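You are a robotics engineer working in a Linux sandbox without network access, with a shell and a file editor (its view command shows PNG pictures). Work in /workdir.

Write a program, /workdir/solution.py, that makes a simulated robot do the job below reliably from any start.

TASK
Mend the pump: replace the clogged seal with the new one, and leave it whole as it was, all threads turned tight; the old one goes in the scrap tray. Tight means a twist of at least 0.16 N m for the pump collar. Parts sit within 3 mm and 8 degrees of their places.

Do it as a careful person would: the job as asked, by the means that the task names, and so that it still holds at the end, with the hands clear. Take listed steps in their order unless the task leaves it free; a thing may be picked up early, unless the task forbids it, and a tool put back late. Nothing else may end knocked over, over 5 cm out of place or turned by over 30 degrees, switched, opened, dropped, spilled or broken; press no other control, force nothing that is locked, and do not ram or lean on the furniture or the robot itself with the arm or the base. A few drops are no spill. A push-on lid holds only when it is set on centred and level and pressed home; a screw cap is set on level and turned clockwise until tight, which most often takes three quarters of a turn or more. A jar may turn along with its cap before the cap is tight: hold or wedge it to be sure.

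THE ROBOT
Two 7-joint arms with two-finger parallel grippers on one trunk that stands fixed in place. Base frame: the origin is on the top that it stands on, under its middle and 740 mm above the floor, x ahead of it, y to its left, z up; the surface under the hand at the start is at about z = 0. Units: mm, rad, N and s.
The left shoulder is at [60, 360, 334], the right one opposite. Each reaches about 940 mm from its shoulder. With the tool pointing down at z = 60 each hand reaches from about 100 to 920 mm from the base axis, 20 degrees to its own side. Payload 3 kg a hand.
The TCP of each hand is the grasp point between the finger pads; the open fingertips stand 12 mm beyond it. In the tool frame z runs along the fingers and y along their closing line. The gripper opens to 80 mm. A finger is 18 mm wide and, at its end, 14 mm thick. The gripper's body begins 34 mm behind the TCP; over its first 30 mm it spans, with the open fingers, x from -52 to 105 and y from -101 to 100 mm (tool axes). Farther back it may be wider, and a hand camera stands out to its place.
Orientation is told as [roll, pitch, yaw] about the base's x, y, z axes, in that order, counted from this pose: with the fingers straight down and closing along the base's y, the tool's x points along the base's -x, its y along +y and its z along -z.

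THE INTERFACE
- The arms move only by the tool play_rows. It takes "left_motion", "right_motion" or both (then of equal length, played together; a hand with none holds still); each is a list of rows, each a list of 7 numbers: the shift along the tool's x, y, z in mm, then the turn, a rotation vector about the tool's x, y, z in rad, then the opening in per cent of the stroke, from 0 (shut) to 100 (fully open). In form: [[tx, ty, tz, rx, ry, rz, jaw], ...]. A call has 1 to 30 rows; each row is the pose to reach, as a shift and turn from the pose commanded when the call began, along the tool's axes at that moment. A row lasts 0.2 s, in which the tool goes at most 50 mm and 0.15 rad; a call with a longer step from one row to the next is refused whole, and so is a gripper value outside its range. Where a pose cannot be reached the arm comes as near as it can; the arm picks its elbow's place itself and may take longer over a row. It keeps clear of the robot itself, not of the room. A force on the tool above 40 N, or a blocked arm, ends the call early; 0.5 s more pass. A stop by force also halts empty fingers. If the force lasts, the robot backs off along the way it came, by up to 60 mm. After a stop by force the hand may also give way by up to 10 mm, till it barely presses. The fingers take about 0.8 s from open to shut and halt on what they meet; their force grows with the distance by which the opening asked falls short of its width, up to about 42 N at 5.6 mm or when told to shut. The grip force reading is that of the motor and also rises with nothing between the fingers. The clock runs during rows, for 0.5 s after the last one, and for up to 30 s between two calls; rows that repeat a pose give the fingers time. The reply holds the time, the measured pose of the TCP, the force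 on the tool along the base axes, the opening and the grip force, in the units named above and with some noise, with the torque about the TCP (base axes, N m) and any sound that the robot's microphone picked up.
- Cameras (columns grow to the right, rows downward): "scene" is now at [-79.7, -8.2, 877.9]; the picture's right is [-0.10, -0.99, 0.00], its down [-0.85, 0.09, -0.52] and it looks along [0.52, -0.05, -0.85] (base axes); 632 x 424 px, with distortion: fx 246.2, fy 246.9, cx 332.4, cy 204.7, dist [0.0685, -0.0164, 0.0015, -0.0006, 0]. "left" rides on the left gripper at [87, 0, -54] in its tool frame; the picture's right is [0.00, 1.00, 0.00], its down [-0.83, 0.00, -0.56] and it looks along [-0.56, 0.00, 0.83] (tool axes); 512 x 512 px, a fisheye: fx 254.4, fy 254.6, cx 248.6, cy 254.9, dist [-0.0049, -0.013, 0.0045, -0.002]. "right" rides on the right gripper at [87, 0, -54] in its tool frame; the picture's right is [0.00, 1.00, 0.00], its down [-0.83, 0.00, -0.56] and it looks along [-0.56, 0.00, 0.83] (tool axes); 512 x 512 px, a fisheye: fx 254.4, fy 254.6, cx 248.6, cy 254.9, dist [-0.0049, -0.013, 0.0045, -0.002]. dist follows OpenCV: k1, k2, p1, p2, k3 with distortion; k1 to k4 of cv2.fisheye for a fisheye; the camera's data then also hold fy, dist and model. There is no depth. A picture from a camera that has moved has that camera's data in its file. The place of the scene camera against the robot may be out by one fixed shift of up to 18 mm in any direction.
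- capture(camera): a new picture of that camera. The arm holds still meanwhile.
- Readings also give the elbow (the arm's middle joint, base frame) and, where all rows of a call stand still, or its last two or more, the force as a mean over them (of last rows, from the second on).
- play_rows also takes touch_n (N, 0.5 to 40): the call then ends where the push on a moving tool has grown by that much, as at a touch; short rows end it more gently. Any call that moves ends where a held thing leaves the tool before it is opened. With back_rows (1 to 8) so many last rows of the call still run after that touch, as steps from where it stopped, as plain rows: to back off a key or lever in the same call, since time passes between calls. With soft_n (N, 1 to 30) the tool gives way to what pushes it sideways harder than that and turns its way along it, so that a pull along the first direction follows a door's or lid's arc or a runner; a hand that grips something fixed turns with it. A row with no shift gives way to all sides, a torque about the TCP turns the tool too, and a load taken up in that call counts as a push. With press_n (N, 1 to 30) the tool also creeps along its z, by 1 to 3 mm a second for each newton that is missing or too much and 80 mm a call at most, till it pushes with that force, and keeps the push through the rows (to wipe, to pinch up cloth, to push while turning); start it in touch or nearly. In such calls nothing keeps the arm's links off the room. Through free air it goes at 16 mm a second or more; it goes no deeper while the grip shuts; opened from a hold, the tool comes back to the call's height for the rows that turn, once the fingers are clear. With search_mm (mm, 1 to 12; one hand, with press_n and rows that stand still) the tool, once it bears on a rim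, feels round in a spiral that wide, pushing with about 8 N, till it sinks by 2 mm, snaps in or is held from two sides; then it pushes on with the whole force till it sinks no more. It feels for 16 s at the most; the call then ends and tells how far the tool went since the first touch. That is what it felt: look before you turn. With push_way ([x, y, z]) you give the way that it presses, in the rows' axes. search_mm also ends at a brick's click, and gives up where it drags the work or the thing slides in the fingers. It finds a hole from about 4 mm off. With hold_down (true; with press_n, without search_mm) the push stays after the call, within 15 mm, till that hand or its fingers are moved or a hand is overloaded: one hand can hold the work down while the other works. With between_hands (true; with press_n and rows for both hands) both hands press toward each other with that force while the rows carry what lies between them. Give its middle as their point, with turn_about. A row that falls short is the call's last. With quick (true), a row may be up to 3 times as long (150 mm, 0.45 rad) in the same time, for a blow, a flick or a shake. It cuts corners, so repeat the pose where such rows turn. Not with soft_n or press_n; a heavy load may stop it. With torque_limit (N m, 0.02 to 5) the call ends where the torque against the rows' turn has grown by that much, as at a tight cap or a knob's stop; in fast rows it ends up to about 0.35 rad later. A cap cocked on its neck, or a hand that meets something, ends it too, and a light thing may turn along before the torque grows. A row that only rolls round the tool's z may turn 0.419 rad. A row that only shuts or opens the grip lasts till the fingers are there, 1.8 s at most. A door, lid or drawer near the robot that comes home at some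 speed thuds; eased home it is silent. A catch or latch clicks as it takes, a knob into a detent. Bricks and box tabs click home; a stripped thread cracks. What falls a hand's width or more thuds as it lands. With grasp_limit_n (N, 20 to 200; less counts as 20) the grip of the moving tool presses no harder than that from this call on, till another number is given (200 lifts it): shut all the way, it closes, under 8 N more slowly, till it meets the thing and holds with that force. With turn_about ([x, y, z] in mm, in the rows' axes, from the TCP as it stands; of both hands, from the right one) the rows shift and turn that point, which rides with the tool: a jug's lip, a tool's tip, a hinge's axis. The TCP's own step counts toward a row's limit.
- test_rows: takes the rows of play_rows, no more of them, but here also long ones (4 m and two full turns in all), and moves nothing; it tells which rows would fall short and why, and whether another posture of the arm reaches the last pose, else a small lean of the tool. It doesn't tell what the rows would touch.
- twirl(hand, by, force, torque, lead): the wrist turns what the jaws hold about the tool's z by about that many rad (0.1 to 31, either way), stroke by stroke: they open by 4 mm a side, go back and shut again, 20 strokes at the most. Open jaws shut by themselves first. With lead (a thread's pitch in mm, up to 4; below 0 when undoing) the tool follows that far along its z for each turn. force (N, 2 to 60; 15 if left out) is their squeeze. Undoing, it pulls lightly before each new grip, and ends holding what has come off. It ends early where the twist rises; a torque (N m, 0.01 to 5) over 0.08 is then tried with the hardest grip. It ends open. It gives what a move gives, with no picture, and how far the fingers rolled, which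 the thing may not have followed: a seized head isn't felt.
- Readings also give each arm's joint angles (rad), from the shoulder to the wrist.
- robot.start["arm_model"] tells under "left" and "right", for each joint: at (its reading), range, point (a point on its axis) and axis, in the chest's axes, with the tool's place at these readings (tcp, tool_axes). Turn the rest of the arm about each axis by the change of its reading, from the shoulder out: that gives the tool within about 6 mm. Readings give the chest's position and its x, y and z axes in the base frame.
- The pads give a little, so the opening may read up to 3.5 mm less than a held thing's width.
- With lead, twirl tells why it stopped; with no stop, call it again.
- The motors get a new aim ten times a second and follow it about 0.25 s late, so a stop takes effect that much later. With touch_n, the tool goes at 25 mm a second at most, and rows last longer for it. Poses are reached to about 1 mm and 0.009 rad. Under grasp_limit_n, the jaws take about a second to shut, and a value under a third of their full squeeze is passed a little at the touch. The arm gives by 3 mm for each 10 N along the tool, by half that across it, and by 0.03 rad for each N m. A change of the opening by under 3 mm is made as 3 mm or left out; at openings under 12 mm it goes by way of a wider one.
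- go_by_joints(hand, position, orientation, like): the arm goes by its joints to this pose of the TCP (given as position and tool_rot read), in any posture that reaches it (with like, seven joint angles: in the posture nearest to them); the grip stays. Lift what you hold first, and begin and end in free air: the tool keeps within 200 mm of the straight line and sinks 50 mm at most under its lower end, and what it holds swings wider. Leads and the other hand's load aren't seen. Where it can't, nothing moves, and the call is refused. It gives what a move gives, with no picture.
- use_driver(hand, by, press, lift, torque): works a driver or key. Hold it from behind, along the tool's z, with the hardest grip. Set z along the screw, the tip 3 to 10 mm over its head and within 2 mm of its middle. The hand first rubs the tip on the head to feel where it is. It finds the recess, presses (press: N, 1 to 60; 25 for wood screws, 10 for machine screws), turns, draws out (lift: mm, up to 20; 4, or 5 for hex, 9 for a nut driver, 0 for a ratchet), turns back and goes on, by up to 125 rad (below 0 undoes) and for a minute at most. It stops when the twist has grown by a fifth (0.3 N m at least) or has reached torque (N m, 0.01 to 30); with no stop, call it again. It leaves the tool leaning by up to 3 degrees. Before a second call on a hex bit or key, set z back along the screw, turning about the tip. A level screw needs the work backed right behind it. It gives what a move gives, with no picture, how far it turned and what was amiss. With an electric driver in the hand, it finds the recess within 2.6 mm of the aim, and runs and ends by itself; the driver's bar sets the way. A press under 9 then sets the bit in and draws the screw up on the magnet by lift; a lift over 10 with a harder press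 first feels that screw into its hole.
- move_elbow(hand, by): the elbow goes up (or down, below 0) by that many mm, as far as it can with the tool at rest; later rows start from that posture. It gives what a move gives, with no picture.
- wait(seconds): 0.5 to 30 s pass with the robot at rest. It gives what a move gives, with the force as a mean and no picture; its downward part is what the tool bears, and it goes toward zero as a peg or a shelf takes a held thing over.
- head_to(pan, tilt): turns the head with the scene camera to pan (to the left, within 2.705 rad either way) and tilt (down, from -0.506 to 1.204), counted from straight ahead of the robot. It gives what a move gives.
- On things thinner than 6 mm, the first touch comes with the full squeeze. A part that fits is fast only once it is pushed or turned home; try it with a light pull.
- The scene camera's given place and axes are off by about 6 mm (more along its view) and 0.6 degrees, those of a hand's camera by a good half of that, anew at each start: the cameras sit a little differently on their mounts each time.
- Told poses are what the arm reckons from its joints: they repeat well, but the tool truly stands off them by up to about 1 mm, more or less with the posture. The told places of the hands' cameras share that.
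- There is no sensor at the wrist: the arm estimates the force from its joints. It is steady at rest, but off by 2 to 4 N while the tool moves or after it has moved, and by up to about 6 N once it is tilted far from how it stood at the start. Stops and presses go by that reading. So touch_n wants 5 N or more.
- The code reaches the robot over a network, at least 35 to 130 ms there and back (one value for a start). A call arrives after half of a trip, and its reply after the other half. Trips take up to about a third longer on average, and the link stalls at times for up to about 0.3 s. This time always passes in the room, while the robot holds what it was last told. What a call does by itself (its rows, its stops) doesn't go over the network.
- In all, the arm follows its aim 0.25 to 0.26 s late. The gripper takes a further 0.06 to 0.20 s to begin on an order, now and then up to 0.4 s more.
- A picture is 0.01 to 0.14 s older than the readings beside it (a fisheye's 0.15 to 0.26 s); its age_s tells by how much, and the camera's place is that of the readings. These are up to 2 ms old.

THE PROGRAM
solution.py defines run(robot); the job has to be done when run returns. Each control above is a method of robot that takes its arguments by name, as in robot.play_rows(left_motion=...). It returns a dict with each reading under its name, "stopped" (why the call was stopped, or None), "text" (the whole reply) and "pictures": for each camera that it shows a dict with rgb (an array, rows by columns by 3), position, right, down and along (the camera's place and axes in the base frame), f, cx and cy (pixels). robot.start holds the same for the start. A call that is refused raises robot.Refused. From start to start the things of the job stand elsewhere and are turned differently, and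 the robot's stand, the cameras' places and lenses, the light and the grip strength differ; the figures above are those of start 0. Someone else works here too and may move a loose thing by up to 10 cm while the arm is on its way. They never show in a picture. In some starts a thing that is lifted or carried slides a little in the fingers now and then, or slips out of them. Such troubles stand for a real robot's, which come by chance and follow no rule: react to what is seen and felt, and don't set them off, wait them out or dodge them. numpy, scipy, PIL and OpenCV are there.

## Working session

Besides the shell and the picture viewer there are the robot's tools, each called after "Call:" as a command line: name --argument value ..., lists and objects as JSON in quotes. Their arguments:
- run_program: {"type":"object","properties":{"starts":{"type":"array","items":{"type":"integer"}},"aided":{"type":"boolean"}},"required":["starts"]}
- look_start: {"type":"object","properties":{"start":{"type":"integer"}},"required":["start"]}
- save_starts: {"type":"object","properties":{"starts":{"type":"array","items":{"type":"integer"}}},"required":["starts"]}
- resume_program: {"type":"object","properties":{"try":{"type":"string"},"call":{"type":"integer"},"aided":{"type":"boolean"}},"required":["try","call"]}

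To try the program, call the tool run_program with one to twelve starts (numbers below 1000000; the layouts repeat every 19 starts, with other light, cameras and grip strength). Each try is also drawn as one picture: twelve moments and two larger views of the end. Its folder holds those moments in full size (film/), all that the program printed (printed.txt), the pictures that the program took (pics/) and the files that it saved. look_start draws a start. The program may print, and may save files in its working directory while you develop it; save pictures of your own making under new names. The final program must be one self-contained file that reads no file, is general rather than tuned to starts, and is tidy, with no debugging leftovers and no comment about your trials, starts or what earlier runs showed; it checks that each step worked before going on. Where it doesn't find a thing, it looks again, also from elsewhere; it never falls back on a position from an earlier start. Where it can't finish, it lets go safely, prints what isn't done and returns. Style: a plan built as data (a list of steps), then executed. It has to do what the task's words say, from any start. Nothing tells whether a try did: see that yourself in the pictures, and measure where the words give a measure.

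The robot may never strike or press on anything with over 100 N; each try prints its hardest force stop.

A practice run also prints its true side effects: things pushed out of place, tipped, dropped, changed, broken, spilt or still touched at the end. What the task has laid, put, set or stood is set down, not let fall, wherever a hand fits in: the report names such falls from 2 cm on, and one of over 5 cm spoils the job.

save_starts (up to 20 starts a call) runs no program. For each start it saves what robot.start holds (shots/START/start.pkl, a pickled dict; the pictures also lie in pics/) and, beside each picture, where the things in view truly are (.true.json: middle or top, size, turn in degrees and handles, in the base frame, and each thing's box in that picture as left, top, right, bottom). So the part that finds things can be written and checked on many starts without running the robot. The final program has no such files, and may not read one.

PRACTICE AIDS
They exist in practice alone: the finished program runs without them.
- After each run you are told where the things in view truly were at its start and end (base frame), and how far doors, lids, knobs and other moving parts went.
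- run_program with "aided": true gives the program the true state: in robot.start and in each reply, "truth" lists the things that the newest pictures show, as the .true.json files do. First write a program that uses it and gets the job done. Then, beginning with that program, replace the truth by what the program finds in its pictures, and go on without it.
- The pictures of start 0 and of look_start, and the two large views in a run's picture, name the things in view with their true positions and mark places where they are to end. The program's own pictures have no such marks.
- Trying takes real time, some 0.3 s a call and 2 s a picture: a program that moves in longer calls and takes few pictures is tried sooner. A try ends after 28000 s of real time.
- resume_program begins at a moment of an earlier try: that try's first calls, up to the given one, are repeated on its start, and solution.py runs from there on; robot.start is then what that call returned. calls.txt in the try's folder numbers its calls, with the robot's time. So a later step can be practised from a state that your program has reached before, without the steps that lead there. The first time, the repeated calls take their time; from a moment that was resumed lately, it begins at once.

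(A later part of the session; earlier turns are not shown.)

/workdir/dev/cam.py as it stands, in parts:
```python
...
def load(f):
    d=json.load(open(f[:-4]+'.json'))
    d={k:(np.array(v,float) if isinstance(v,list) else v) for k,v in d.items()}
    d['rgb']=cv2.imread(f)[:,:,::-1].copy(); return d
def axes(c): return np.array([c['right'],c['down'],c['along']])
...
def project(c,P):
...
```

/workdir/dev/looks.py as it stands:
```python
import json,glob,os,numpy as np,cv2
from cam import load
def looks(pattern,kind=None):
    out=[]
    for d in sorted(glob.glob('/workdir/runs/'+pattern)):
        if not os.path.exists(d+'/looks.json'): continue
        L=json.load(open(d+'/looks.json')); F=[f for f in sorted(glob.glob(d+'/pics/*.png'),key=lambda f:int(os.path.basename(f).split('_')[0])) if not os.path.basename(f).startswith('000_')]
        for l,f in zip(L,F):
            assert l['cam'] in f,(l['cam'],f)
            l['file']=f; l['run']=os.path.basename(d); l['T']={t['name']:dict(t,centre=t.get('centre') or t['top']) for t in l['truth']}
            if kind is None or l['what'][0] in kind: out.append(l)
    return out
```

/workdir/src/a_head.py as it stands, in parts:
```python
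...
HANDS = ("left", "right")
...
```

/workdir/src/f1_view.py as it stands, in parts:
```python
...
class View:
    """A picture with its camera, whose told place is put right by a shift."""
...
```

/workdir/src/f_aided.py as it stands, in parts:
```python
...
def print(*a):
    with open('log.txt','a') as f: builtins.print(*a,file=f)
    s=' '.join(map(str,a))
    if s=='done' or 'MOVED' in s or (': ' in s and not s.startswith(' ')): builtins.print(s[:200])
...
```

View /workdir/tmp/m1.png

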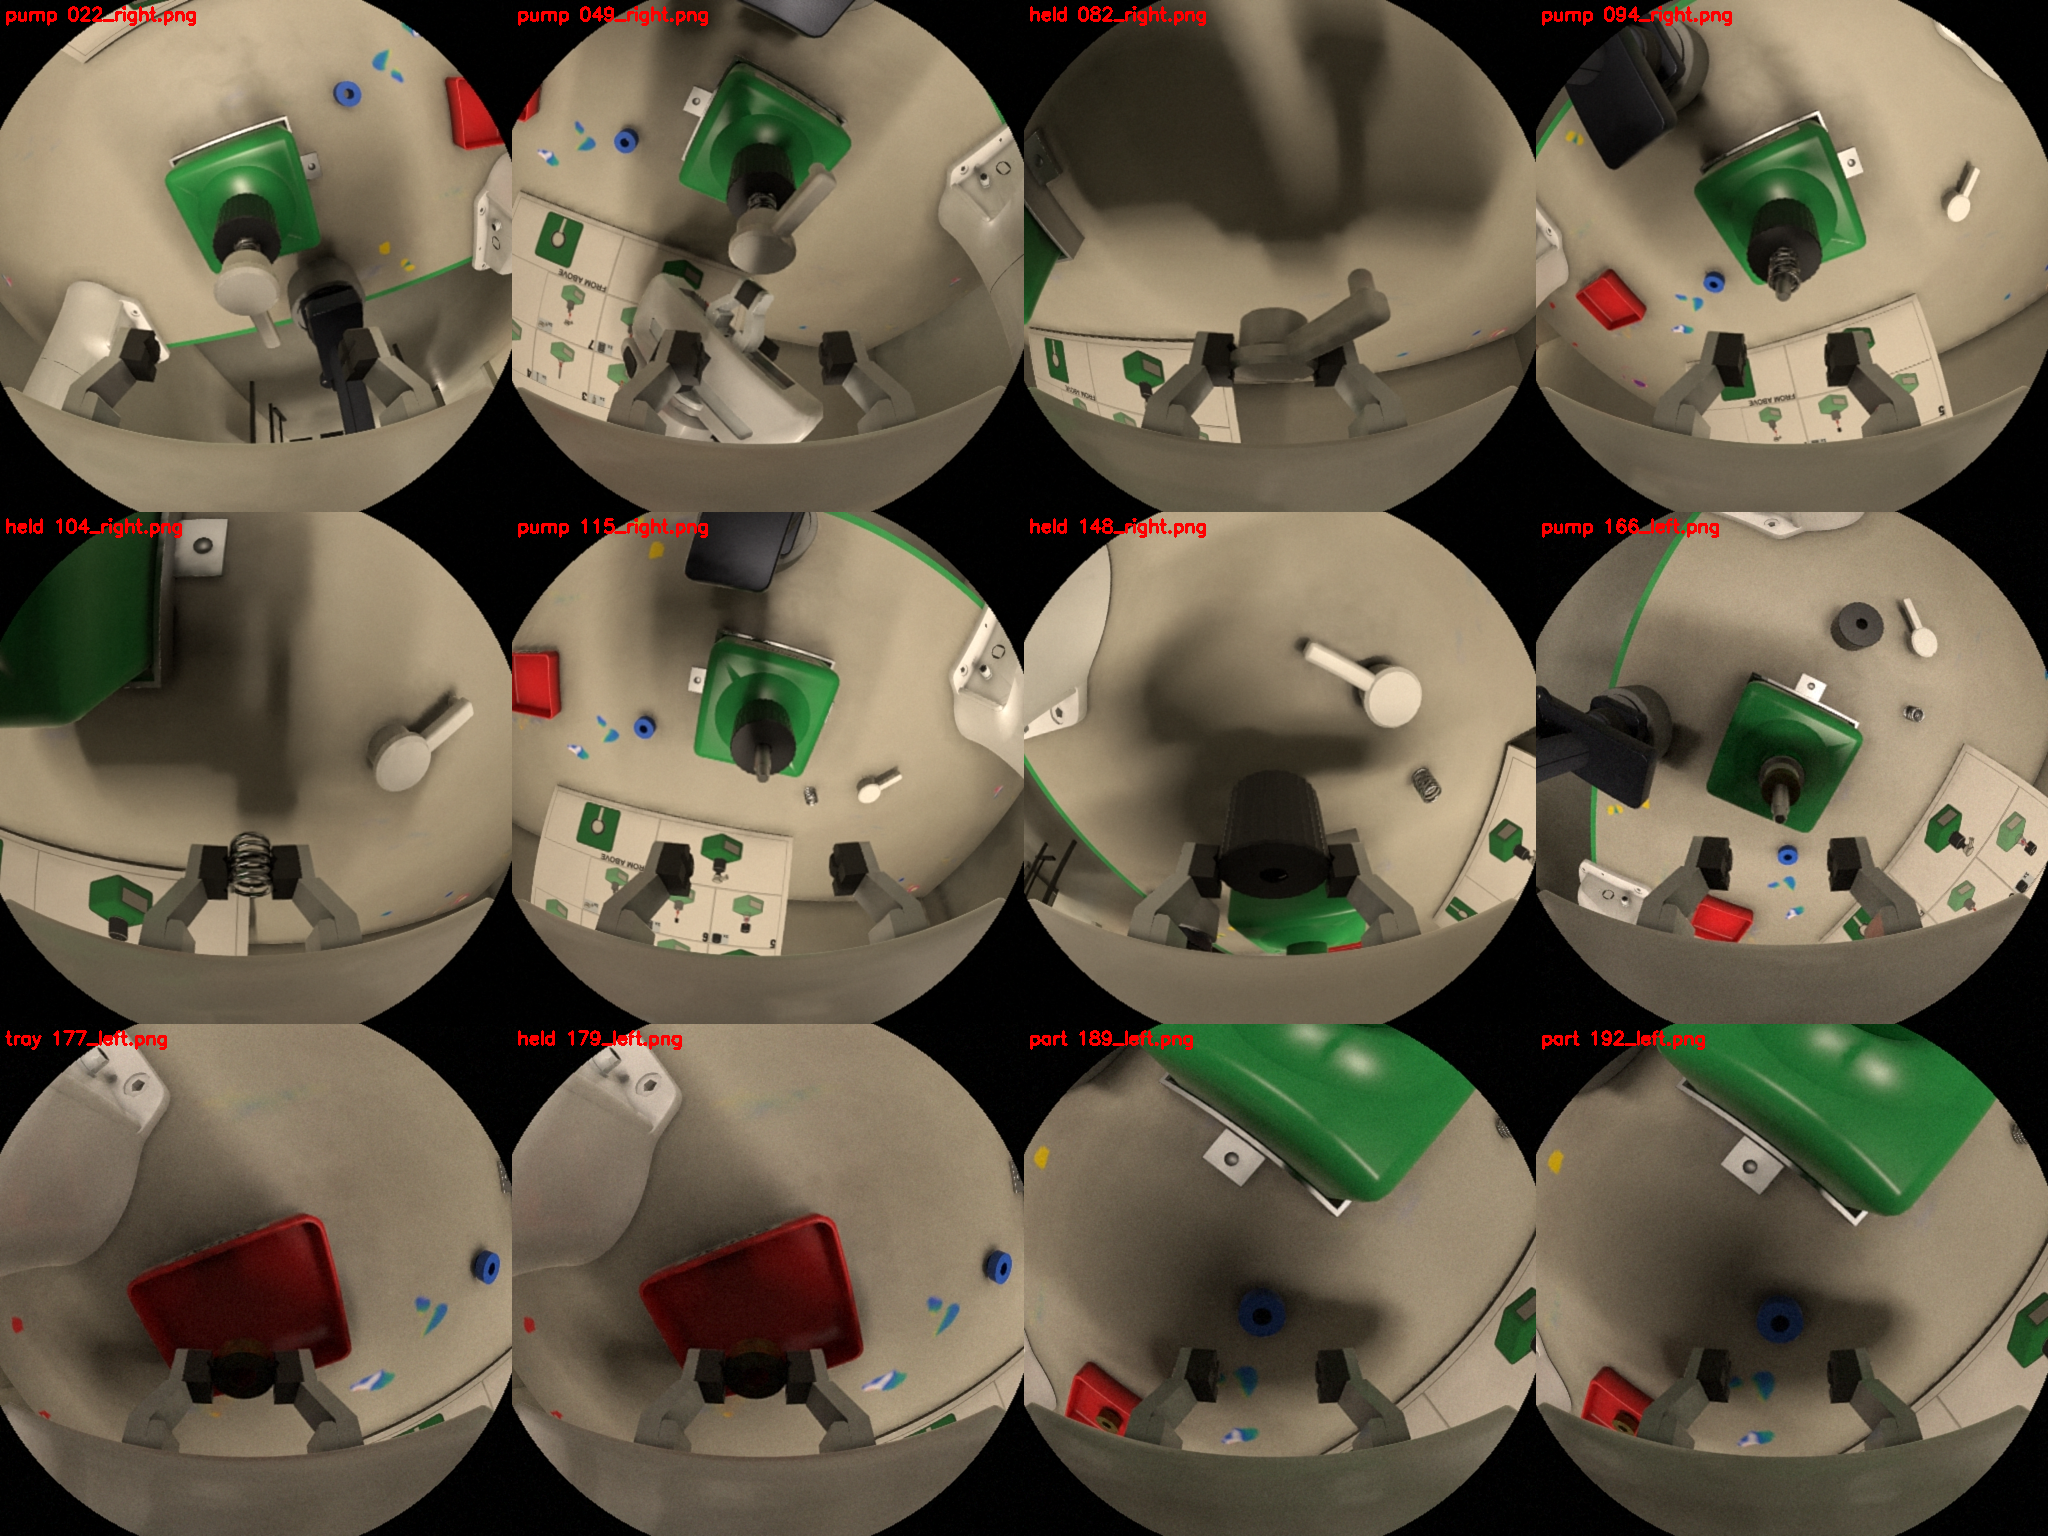

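View /workdir/tmp/m2.png

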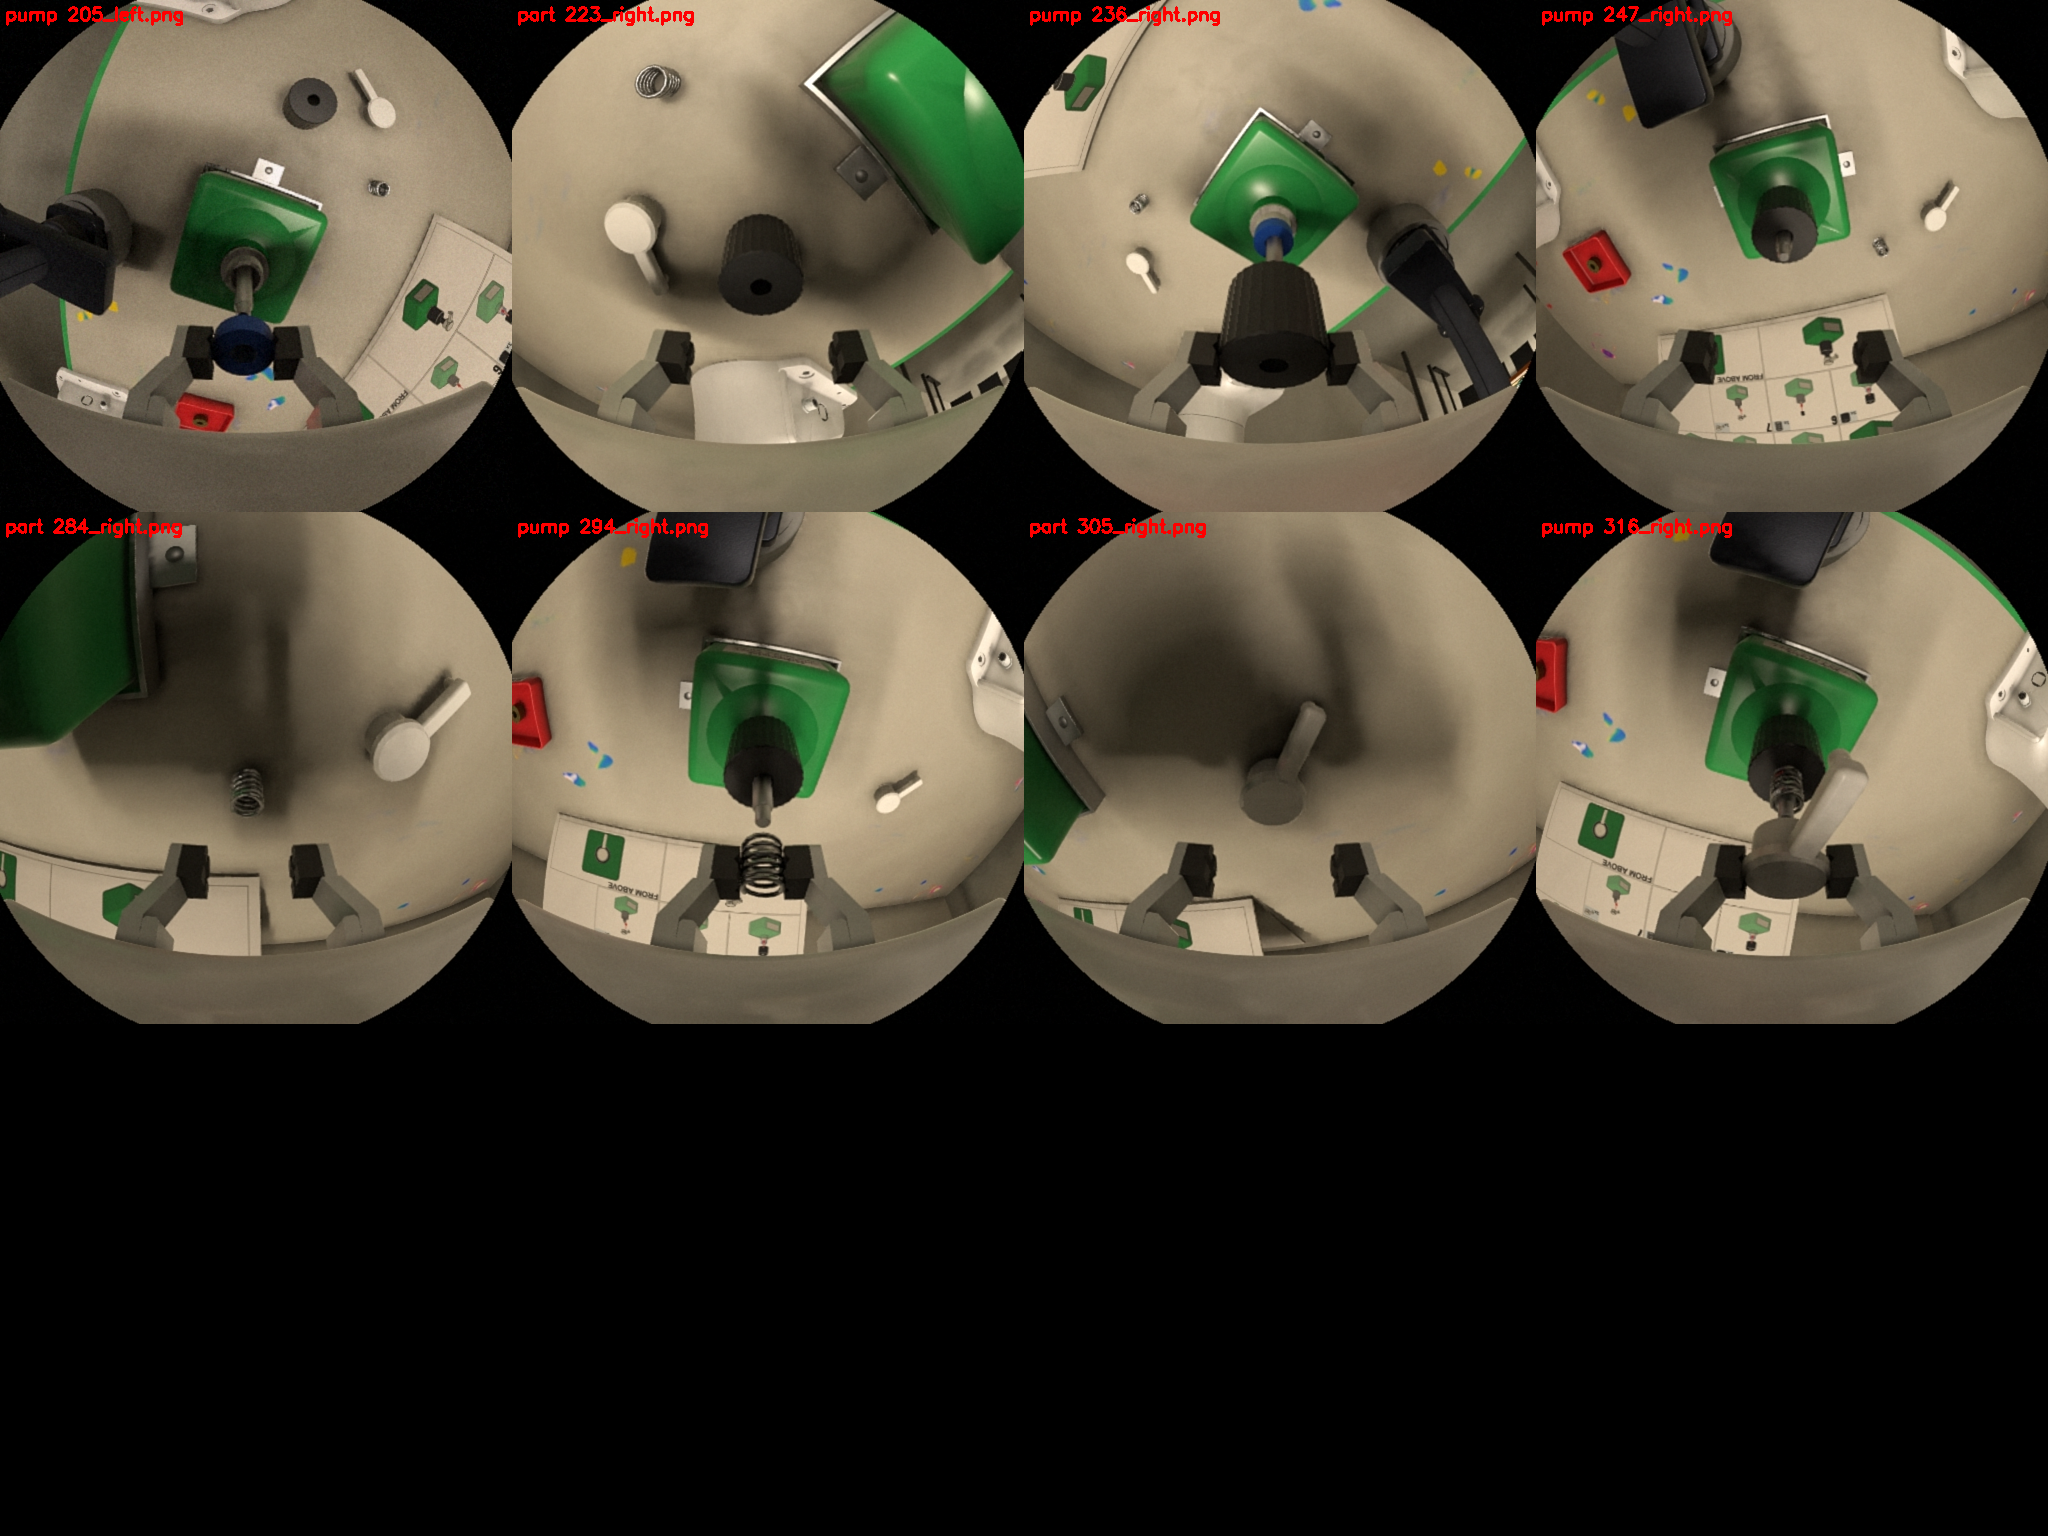

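```bash
cd /workdir; export OMP_NUM_THREADS=1; cat > dev/core.py <<'E'
import sys; sys.path.insert(0,'/workdir/dev')
for _f in ('a_head','b_arm','c_room','d_plan','e_body','f1_view'): exec(open('/workdir/src/%s.py'%_f).read())
from looks import looks
from cam import load
import glob,json,pickle
NAMES={'head':'pump head','spring':'pump spring','collar':'pump collar','old seal':'clogged seal','new seal':'new seal'}
def pose_of(now,h): return np.array(now[h+'_position'],float),Rotation.from_euler('xyz',now[h+'_tool_rot']).as_matrix()*[-1,1,-1]
def zoom(view,centre,half,scale,pts=None,gamma=0.6,col=(0,0,255)):
    u,v=centre; im=cv2.getRectSubPix(view.rgb,(2*half[0],2*half[1]),(float(u),float(v)))
    im=np.clip(255*(im/np.percentile(im,99.5))**gamma,0,255).astype(np.uint8)[:,:,::-1]
    im=cv2.resize(im,None,fx=scale,fy=scale,interpolation=cv2.INTER_CUBIC)
    if pts is not None:
        for p in (pts.reshape(-1,2)-[u,v]+half)*scale-0.5:
            if np.abs(p).max()<5000: cv2.circle(im,(int(round(p[0])),int(round(p[1]))),1,col,-1)
    return im
E
cat > tmp/a2.py <<'E'
exec(open('dev/core.py').read())
L=looks('02[0-3]*',['fingers']); print(len(L))
out=[]
for l in L[2:20:3]:
    c=load(l['file']); h=l['cam']; p,R=pose_of(l['now'],h); v=View(c)
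    print(((c['position']-p)@R).round(2),(v.axes@R).round(3).tolist(),c['f'],c['fy'],c['cx'],c['cy'],c['dist'])
    w=40
    pts=[]
    for s in (-1,1):
        for a,b in (((9,0,12),(9,14,12)),((9,0,12),(9,0,-12)),((9,14,12),(9,14,-12)),((9,0,-12),(9,14,-12)),((-9,0,12),(-9,0,-12)),((-9,0,12),(9,0,12)),((-9,0,-12),(9,0,-12))):
            pts.append((np.linspace(a,b,10)+[0,w,0])*[1,s,1])
    pts=np.vstack(pts)@R.T+p
    out.append(zoom(v,(256,380),(240,75),4,v.project(pts)))
cv2.imwrite('tmp/m1.png',np.vstack(out[:3]))
E
python3 tmp/a2.py
```

```text
46
[ 85.83  -0.3  -54.1 ] [[-0.002, 1.0, -0.002], [-0.826, -0.003, -0.563], [-0.563, 0.0, 0.826]] 254.4 254.6 248.6 254.9 [-0.0049 -0.013   0.0045 -0.002 ]
[ 8.559e+01 -3.000e-02 -5.407e+01] [[-0.002, 1.0, 0.0], [-0.827, -0.002, -0.562], [-0.562, -0.001, 0.827]] 254.4 254.6 248.6 254.9 [-0.0049 -0.013   0.0045 -0.002 ]
[ 8.563e+01  5.000e-02 -5.380e+01] [[-0.001, 1.0, 0.001], [-0.827, -0.001, -0.563], [-0.563, -0.001, 0.827]] 254.4 254.6 248.6 254.9 [-0.0049 -0.013   0.0045 -0.002 ]
[ 86.98  -0.58 -53.95] [[0.0, 1.0, -0.0], [-0.827, 0.0, -0.563], [-0.563, 0.0, 0.827]] 254.4 254.6 248.6 254.9 [-0.0049 -0.013   0.0045 -0.002 ]
[ 87.9    0.48 -53.8 ] [[-0.002, 1.0, 0.001], [-0.827, -0.0, -0.563], [-0.563, -0.002, 0.827]] 254.4 254.6 248.6 254.9 [-0.0049 -0.013   0.0045 -0.002 ]
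[ 87.1    0.76 -54.08] [[-0.001, 1.0, 0.0], [-0.826, -0.001, -0.563], [-0.563, -0.001, 0.826]] 254.4 254.6 248.6 254.9 [-0.0049 -0.013   0.0045 -0.002 ]
```

View /workdir/tmp/m1.png

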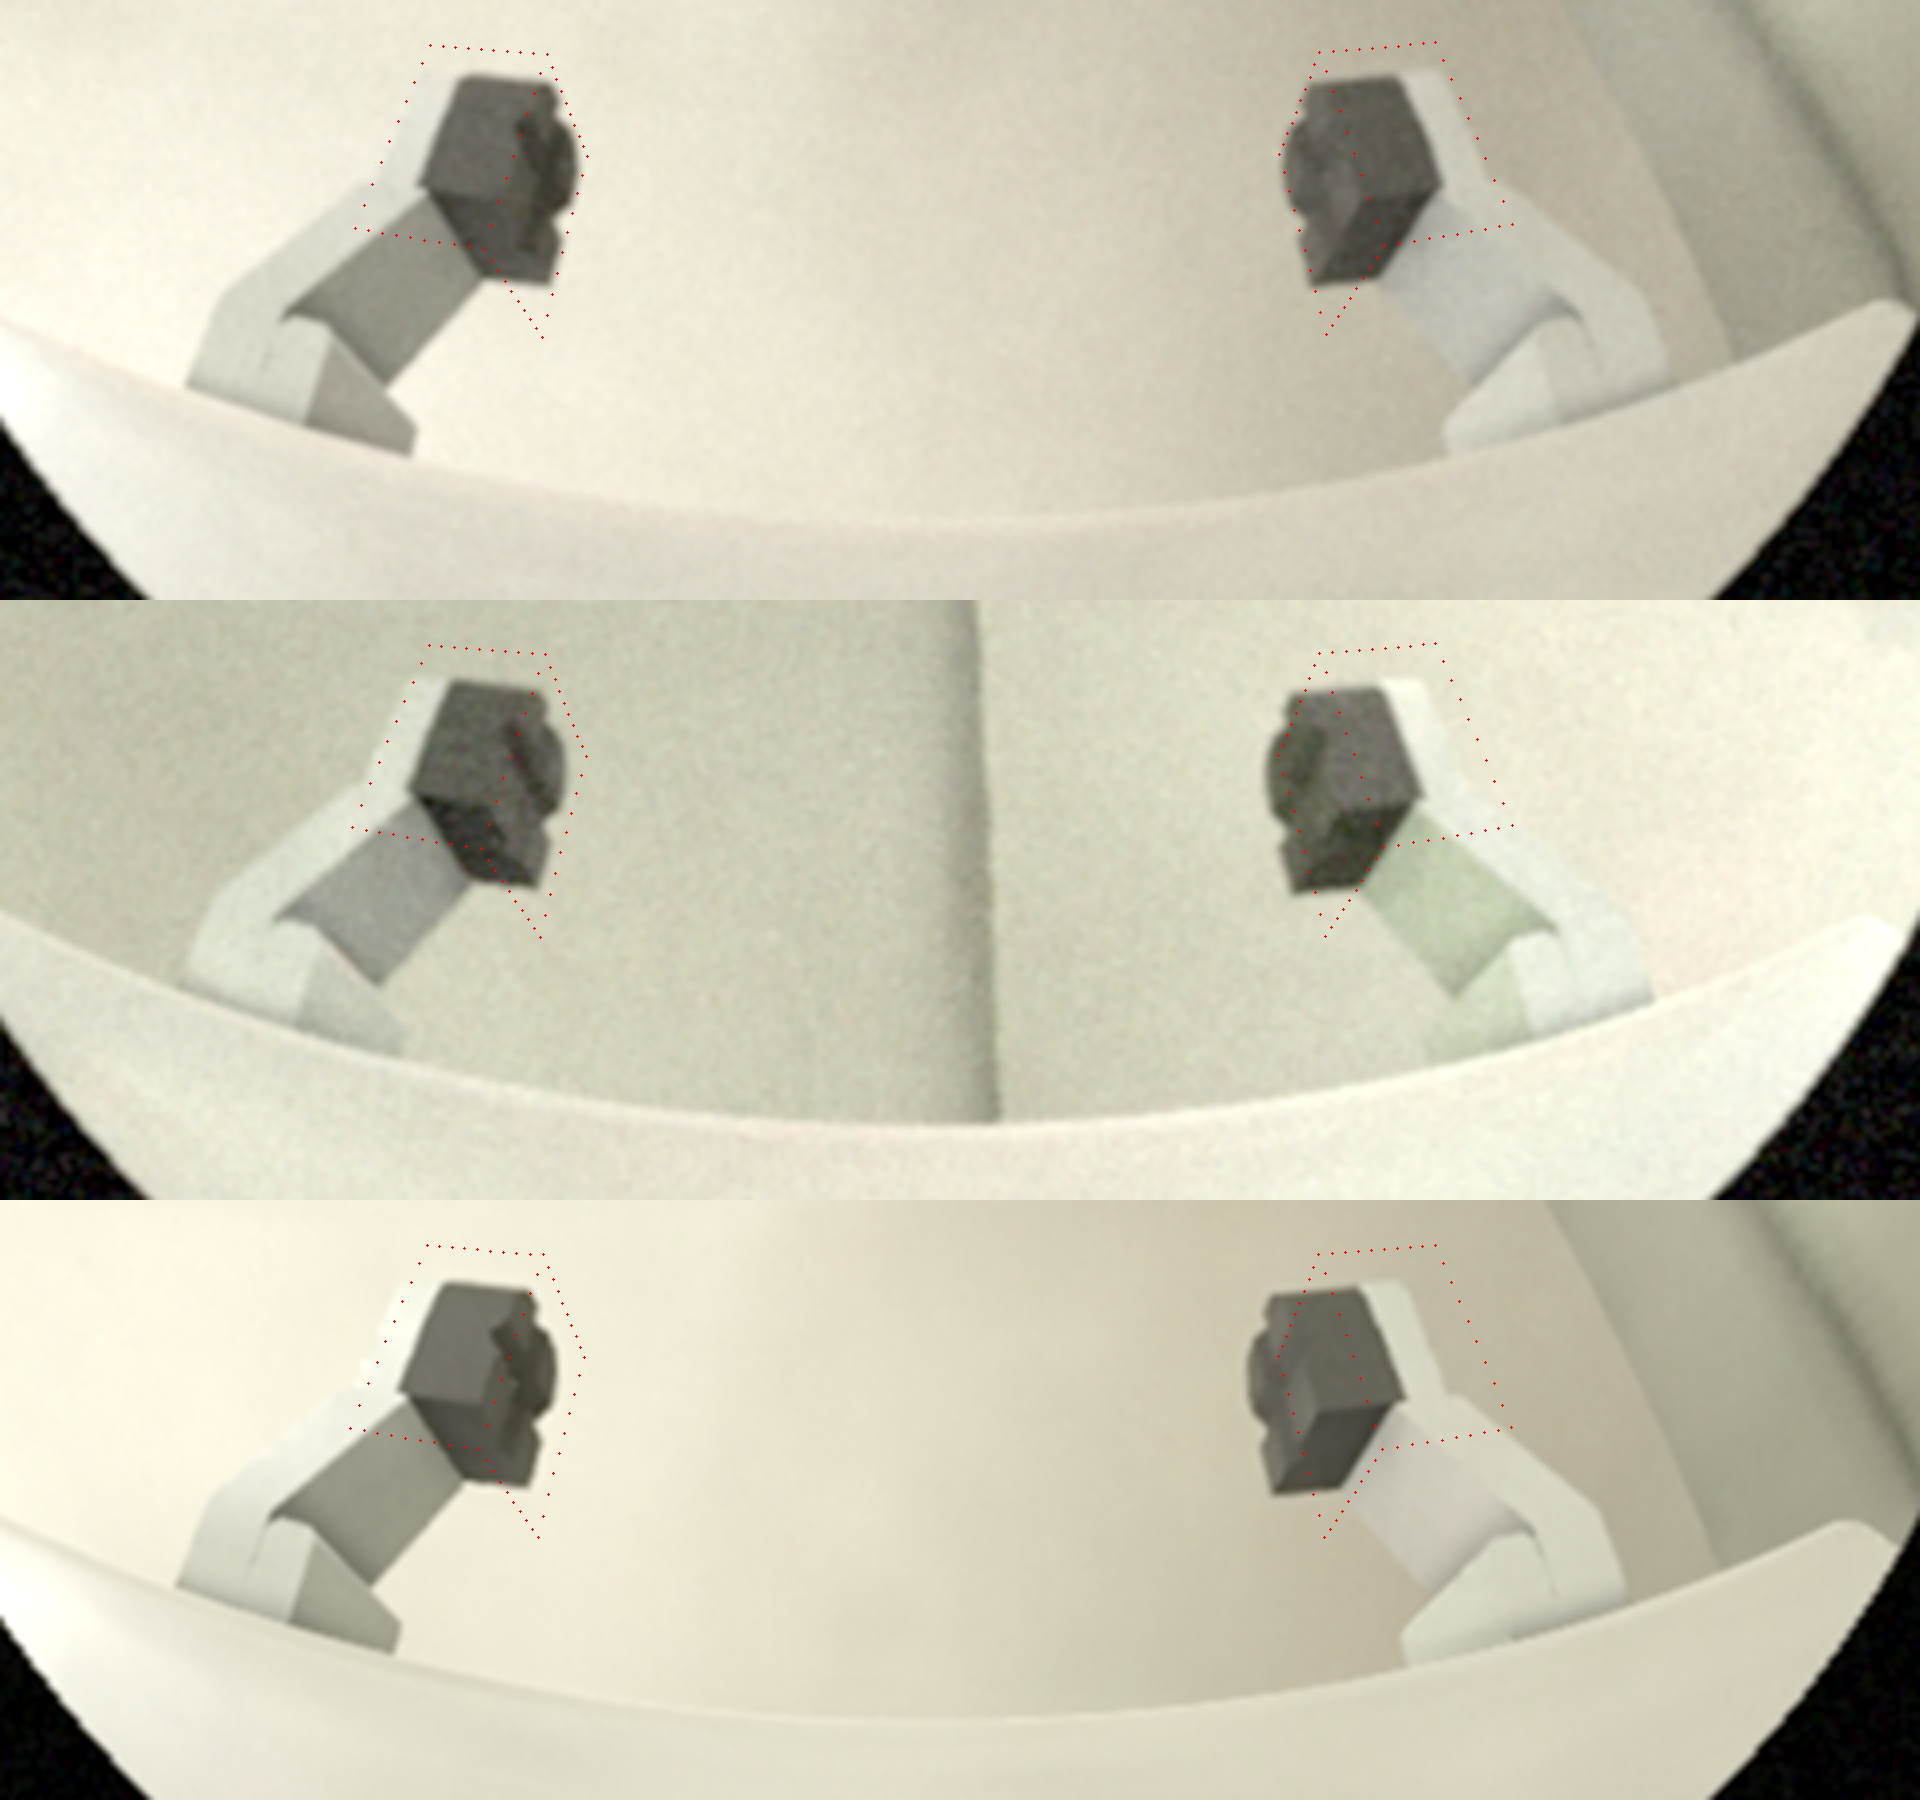

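```bash
cd /workdir; export OMP_NUM_THREADS=1; cat > tmp/a3.py <<'E'
exec(open('dev/core.py').read())
for run in ('023_start103','023_start111','022_start5'):
  for l in looks(run):
    if l['cam']=='right':
        c=json.load(open(l['file'][:-4]+'.json')); h=l['cam']; p,R=pose_of(l['now'],h); A=np.array([c[k] for k in ('right','down','along')])@R
        print(l['what'][0],((c['position']-p)@R).round(2),(A[[0,0,1],[0,2,0]]).round(4),l['now'][h+'_gripper_width'],c['f'],c['cx'],c.get('age_s'))
  print()
l=looks('023_start103',['pump'])[3]
for t in l['truth']: print(t)
E
python3 tmp/a3.py
```

```text
fingers [ 86.83  -0.8  -53.96] [ 0.0014  0.0011 -0.8272] 79.9 254.4 248.6 0.209
pump [ 86.99   0.69 -53.99] [ 1.70e-03  1.00e-04 -8.27e-01] 79.9 254.4 248.6 0.209
pump [ 86.86  -0.62 -54.25] [ 8.000e-04  3.000e-04 -8.273e-01] 50.0 254.4 248.6 0.198
held [ 86.24  -0.86 -53.97] [ 1.400e-03  7.000e-04 -8.272e-01] 32.5 254.4 248.6 0.195
pump [ 86.04  -0.48 -54.1 ] [ 1.000e-04 -5.000e-04 -8.268e-01] 33.5 254.4 248.6 0.215
held [ 86.44  -0.85 -54.34] [ 0.0016  0.0009 -0.8273] 17.5 254.4 248.6 0.209
pump [ 86.97  -0.84 -54.1 ] [ 2.100e-03  7.000e-04 -8.271e-01] 59.5 254.4 248.6 0.223
held [ 85.91   0.14 -54.05] [ 1.100e-03  2.000e-04 -8.268e-01] 42.8 254.4 248.6 0.201
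part [ 87.11   0.61 -54.07] [ 8.000e-04 -0.000e+00 -8.272e-01] 58.9 254.4 248.6 0.196
pump [ 87.45   0.33 -54.38] [-7.000e-04 -9.000e-04 -8.269e-01] 43.3 254.4 248.6 0.192
pump [ 86.18  -0.82 -53.98] [ 1.700e-03 -2.000e-04 -8.269e-01] 59.1 254.4 248.6 0.212
part [ 86.61  -0.73 -54.23] [ 3.000e-04  9.000e-04 -8.267e-01] 34.2 254.4 248.6 0.205
pump [ 86.71  -1.2  -53.99] [ 1.400e-03  5.000e-04 -8.266e-01] 17.6 254.4 248.6 0.222
part [ 86.42  -0.81 -54.  ] [ 0.001  0.001 -0.827] 49.6 254.4 248.6 0.197
pump [ 86.73  -0.55 -53.97] [ 7.000e-04  7.000e-04 -8.273e-01] 32.6 254.4 248.6 0.191

fingers [ 87.09   0.65 -53.95] [-1.000e-04 -8.000e-04 -8.275e-01] 79.9 254.4 248.6 0.236
pump [ 85.58  -0.11 -54.16] [-4.000e-04  1.500e-03 -8.266e-01] 79.9 254.4 248.6 0.225
pump [ 86.74   0.55 -54.22] [-2.00e-04 -9.00e-04 -8.27e-01] 50.0 254.4 248.6 0.244
held [ 86.5    0.7  -54.16] [-7.000e-04 -0.000e+00 -8.274e-01] 32.6 254.4 248.6 0.213
pump [ 87.05   0.52 -54.2 ] [-2.000e-04 -1.300e-03 -8.265e-01] 33.7 254.4 248.6 0.243
held [ 86.79   0.6  -53.97] [ 6.000e-04  2.000e-04 -8.273e-01] 17.7 254.4 248.6 0.225
pump [ 87.24   0.87 -54.17] [-2.00e-04 -2.00e-04 -8.27e-01] 58.5 254.4 248.6 0.244
held [ 86.33  -1.02 -53.96] [ 8.000e-04 -6.000e-04 -8.265e-01] 43.9 254.4 248.6 0.244
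pump [ 86.37  -1.07 -53.97] [ 7.000e-04 -6.000e-04 -8.273e-01] 42.2 254.4 248.6 0.246
tray [ 86.3    0.87 -53.97] [ 7.000e-04 -1.000e-04 -8.269e-01] 25.2 254.4 248.6 0.229
held [ 86.3    0.87 -53.97] [ 7.000e-04 -1.000e-04 -8.269e-01] 25.2 254.4 248.6 0.232
part [ 87.72  -0.11 -53.24] [ 8.00e-04  6.00e-04 -8.27e-01] 42.2 254.4 248.6 0.245
pump [ 87.18  -0.52 -53.38] [-3.000e-04 -1.000e-04 -8.271e-01] 24.8 254.4 248.6 0.234
part [ 87.33   0.92 -54.04] [-2.000e-04 -1.500e-03 -8.275e-01] 58.8 254.4 248.6 0.226
pump [ 86.92   0.92 -54.03] [ 0.00e+00 -6.00e-04 -8.27e-01] 43.2 254.4 248.6 0.228
pump [ 87.36   0.56 -53.97] [ 2.000e-04  3.000e-04 -8.267e-01] 59.2 254.4 248.6 0.227
part [ 87.32   0.52 -53.98] [-0.001  -0.0009 -0.8268] 34.0 254.4 248.6 0.221
pump [ 86.95   0.94 -54.15] [-1.000e-04  2.000e-04 -8.274e-01] 17.0 254.4 248.6 0.217
part [ 86.79   0.9  -53.82] [ 1.000e-03  5.000e-04 -8.267e-01] 50.0 254.4 248.6 0.219
pump [ 86.88   0.74 -53.76] [ 5.000e-04 -1.000e-04 -8.267e-01] 32.6 254.4 248.6 0.237

fingers [ 85.69  -0.28 -54.17] [-0.002   0.0018 -0.8277] 80.0 254.4 248.6 0.241
pump [ 87.33   0.27 -53.9 ] [-1.300e-03 -8.000e-04 -8.271e-01] 80.0 254.4 248.6 0.236
pump [ 85.92  -1.03 -54.2 ] [-0.0009  0.0011 -0.8273] 49.9 254.4 248.6 0.259
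held [ 85.46  -0.5  -54.24] [-0.0023  0.0018 -0.8278] 32.8 254.4 248.6 0.232
pump [ 86.08  -0.73 -53.87] [-7.000e-04  1.300e-03 -8.275e-01] 33.5 254.4 248.6 0.234
held [ 85.49   0.11 -54.4 ] [-0.0021  0.0009 -0.8267] 17.6 254.4 248.6 0.238
pump [ 86.21  -0.87 -53.84] [-0.002   0.0013 -0.8274] 59.3 254.4 248.6 0.243
held [ 86.8    0.62 -53.93] [-0.001 -0.001 -0.826] 43.3 254.4 248.6 0.234
pump [ 86.67   0.75 -53.83] [-1.100e-03 -4.000e-04 -8.261e-01] 42.1 254.4 248.6 0.242
tray [ 87.1   -0.72 -53.95] [-9.00e-04 -7.00e-04 -8.27e-01] 25.0 254.4 248.6 0.243
held [ 87.1   -0.72 -54.05] [-8.000e-04 -6.000e-04 -8.271e-01] 25.0 254.4 248.6 0.243
part [ 86.62   0.99 -53.7 ] [-1.500e-03 -7.000e-04 -8.261e-01] 42.1 254.4 248.6 0.249
pump [ 86.6    1.06 -54.  ] [-8.000e-04 -1.400e-03 -8.264e-01] 25.0 254.4 248.6 0.247
part [ 87.11   1.07 -54.  ] [-0.0015 -0.0011 -0.8268] 59.3 254.4 248.6 0.233
part [ 86.81   0.78 -54.  ] [-0.0016 -0.001  -0.8268] 59.3 254.4 248.6 0.23
pump [ 86.5    0.64 -54.  ] [-2.00e-03  5.00e-04 -8.26e-01] 43.3 254.4 248.6 0.248
pump [ 85.7   -0.3  -54.11] [-0.002   0.0009 -0.8275] 58.9 254.4 248.6 0.233
part [ 85.81  -0.37 -54.04] [-4.000e-04  5.000e-04 -8.276e-01] 33.9 254.4 248.6 0.261
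pump [ 85.88  -0.42 -54.04] [-2.30e-03  1.00e-04 -8.27e-01] 17.2 254.4 248.6 0.233
part [ 87.18  -0.6  -54.33] [-1.200e-03  1.000e-04 -8.274e-01] 49.9 254.4 248.6 0.246
pump [ 8.761e+01 -8.000e-02 -5.396e+01] [-8.000e-04  1.000e-04 -8.274e-01] 32.4 254.4 248.6 0.239

{'name': 'pump plunger', 'centre': [170.0, 49.0, 105.0], 'size': [18.0, 18.0, 94.0], 'yaw': -90.0, 'tilt': 0, 'foot_top_z': [58.0, 152.0]}
{'name': 'new seal', 'centre': [236.0, -75.0, 8.0], 'size': [26.0, 26.0, 16.0], 'yaw': 51.0, 'tilt': 0, 'foot_top_z': [0.0, 16.0]}
{'name': 'pump spring', 'centre': [285.0, 149.0, 11.0], 'size': [18.0, 18.0, 22.0], 'yaw': -60.0, 'tilt': 0, 'foot_top_z': [0.0, 22.0]}
{'name': 'pump collar', 'centre': [170.0, 50.0, 100.0], 'size': [43.0, 43.0, 40.0], 'yaw': -90.0, 'tilt': 0, 'foot_top_z': [80.0, 120.0]}
{'name': 'pump head', 'centre': [242.0, 237.0, 11.0], 'size': [34.0, 69.0, 22.0], 'yaw': -130.0, 'tilt': 0, 'foot_top_z': [0.0, 22.0]}
{'name': 'scrap tray', 'top': [200.0, -270.0, 4.0], 'size': [100.0, 80.0], 'yaw': -90.0}
{'name': 'green paint jug', 'centre': [170.0, 50.0, 46.0], 'size': [110.0, 110.0, 92.0], 'yaw': -90.0, 'tilt': 0, 'foot_top_z': [0.0, 92.0]}
{'name': 'pump leaflet', 'centre': [480.0, -49.0, 133.0], 'size': [420.0, 193.0, 265.0], 'yaw': -89.0, 'tilt': 0, 'foot_top_z': [0.0, 265.0]}
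{'name': 'scrap tray', 'centre': [200.0, -270.0, 13.0], 'size': [110.0, 90.0, 25.0], 'yaw': -90.0, 'tilt': 0, 'foot_top_z': [0.0, 25.0]}
```

```bash
cd /workdir; export OMP_NUM_THREADS=1; cat > tmp/a3.py <<'E'
exec(open('dev/core.py').read())
np.set_printoptions(suppress=True,linewidth=200)
for run in ('023_start103','023_start111'):
 for hh in HANDS:
  for l in looks(run):
    if l['cam']==hh:
        c=json.load(open(l['file'][:-4]+'.json')); h=l['cam']; p,R=pose_of(l['now'],h); A=np.array([c[k] for k in ('right','down','along')])
        N=np.array([[0,1,0],[-0.827,0,-0.5622],[-0.5622,0,0.827]])@R.T
        print(h,l['what'][0],(c['position']-p-R@[86.7,0,-54]).round(2),(Rotation.from_matrix(A.T@N).as_rotvec()*1000).round(1),p,np.round(l['now'][h+'_tool_rot'],2))
  print()
E
python3 tmp/a3.py; cat runs/023_start103/pics/022_right.json
```

```text
left fingers [ 0.2   1.04 -0.13] [-0.9  0.4  0.7] [411.2 500.7 390.7] [ 0.   -0.    0.01]
left pump [-0.08  1.15 -0.32] [0.1 0.2 0.5] [170.3  50.  194.6] [-0.    0.26 -1.13]
left tray [-0.07  1.04  0.02] [-1.2  0.1  0.4] [ 200.7 -270.2   68.6] [ 0.    0.26 -0.35]
left held [-0.07  1.04  0.02] [-1.2  0.1  0.4] [ 200.7 -270.2   68.6] [ 0.    0.26 -0.35]
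left part [ 0.11  0.89 -0.17] [-0.7  1.6  1. ] [241.7 -75.6  65. ] [ 0.    0.26 -0.87]
left part [ 0.31  0.89 -0.17] [-0.4  1.5  1. ] [236.1 -74.6  64.7] [ 0.    0.26 -0.87]
left pump [-0.23  1.26 -0.25] [-1.  -0.9  0.8] [170.8  49.5 184.1] [ 0.    0.26 -1.24]

right fingers [-0.14 -0.8  -0.04] [-1.1  0.3  1.4] [ 411.3 -501.2  390.8] [ 0.   -0.   -0.01]
right pump [ 0.03 -0.75 -0.01] [ 0.  -0.1  1.7] [170.3  48.4 206.9] [ 0.   -0.    2.79]
right pump [ 0.12 -0.64  0.2 ] [-0.7  0.3  0.7] [169.9  50.1 219.5] [-0.   -0.26  0.53]
right held [ 0.29 -0.93  0.09] [-1.   0.5  1.1] [254.7 225.2  64.9] [ 0.   -0.26 -0.18]
right pump [ 0.4  -0.71  0.1 ] [ 0.3 -0.6  0.1] [170.   50.1 190.2] [-0.    0.   -0.44]
right held [ 0.33 -0.82  0.35] [-1.   0.4  1.6] [284.8 150.1  61.3] [-0.   -0.    0.08]
right pump [-0.04 -0.88  0.1 ] [-0.7 -0.1  2.1] [170.1  48.9 214.8] [-0.    0.    0.26]
right held [-0.08 -0.8   0.05] [-0.3  0.3  1.1] [180.7 195.5  86.1] [-0.01 -0.   -1.85]
right part [-0.2  -0.71  0.07] [-0.3 -0.2  0.8] [180.3 195.4  86.1] [ 0.   -0.    2.27]
right pump [ 0.19 -0.8   0.37] [-0.3  0.9 -0.7] [170.6  49.3 205.3] [ 0.   -0.    2.22]
right pump [ 0.29 -0.93 -0.03] [ 0.1 -0.2  1.6] [171.   48.9 222.9] [ 0.   -0.   -0.26]
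right part [ 0.09 -0.73  0.23] [-0.9 -0.6  0.3] [284.9 151.2  60.9] [ 0.  0. -0.]
right pump [ 0.19 -1.18 -0.01] [-0.4 -0.8  1.4] [171.3  49.3 179.8] [0.   0.01 0.17]
right part [-0.01 -0.86  0.  ] [-1.   0.3  1.1] [254.4 226.   63.2] [-0.    0.   -0.35]
right pump [ 0.16 -0.53 -0.03] [-0.9  0.4  0.6] [170.2  49.6 182.9] [-0.   -0.    0.34]

left fingers [ 1.11 -0.67 -0.35] [0.5 1.1 0.6] [410.9 500.7 391.4] [ 0. -0.  0.]

right fingers [-0.39  0.65 -0.05] [ 0.8  0.8 -0.1] [ 411.6 -500.3  391.5] [ 0.   -0.   -0.01]
right pump [-1.08  0.31  0.16] [ 1.6  0.5 -0.4] [153.8 167.4 206.4] [ 0.   -0.    2.96]
right pump [-0.32  0.46  0.2 ] [0.9 0.4 0. ] [170.2 149.2 219.5] [-0.   -0.26  0.43]
right held [-0.39  0.6   0.2 ] [-0.3  0.7 -0.7] [240.6   0.7  63.5] [-0.   -0.26  0.79]
right pump [-0.56  0.28  0.2 ] [ 1.5 -0.1 -0.2] [170.  150.3 189.9] [0.   0.   0.52]
right held [-0.29  0.53 -0.03] [-0.4  0.4  0.6] [270.3 -75.   60. ] [ 0.   -0.    0.35]
right pump [-0.86  0.56  0.17] [ 0.2  0.1 -0.2] [170.  149.  215.1] [ 0.   -0.    0.44]
right held [-0.88  0.63 -0.04] [-0.9  0.3  0.8] [240.1 285.   85.8] [-0.   -0.   -2.54]
right pump [-0.82  0.77 -0.03] [-0.2 -0.9  0.8] [169.6 148.7 193.8] [-0.   -0.   -2.63]
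right tray [-0.87  0.41 -0.03] [0.2 0.1 0.7] [ 145.6 -146.3   69.5] [ 0.   -0.    1.57]
right held [-0.87  0.41 -0.03] [0.2 0.1 0.7] [ 145.6 -146.3   69.5] [ 0.   -0.    1.57]
right part [-0.97  0.83  0.11] [-0.  -0.1  0.9] [109.5 -28.6  64.9] [ 0.    0.73 -0.79]
right pump [-0.75  0.56 -0.14] [-0.   0.2 -0.3] [168.5 148.9 184.6] [ 0.    0.73 -1.24]
right part [-0.96  0.56  0.04] [ 1.1  1.4 -0.2] [240.8 285.4  86. ] [-0.    0.    0.44]
right pump [-0.63  0.71  0.03] [ 0.5  0.3 -0. ] [168.7 149.1 205.4] [-0.    0.    0.49]
right pump [-0.85  0.15 -0.03] [ 0.1 -0.7  0.1] [169.2 150.3 223.4] [ 0.   -0.    0.52]
right part [-0.7   0.41 -0.03] [ 1.  -0.2 -1. ] [270.5 -74.6  61. ] [-0.   -0.    0.18]
right pump [-0.73  0.63  0.15] [-0.6  0.6 -0. ] [169.  150.6 179.2] [ 0.   -0.    0.59]
right part [-0.83  0.38 -0.17] [ 0.3 -0.8  0.9] [240.9   1.1  63.4] [0.   0.   1.05]
right pump [-0.61  0.46 -0.23] [ 0.5 -0.4  0.5] [170.4 149.6 182.8] [0.   0.   0.68]

{"position": [251.9, 18.1, 260.8], "right": [-0.339, -0.9408, -0.0001], "down": [-0.7775, 0.2802, 0.563], "along": [-0.5296, 0.1909, -0.8265], "f": 254.4, "cx": 248.6, "cy": 254.9, "fy": 254.6, "dist": [-0.0049, -0.013, 0.0045, -0.002], "model": "fisheye", "age_s": 0.209}
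```

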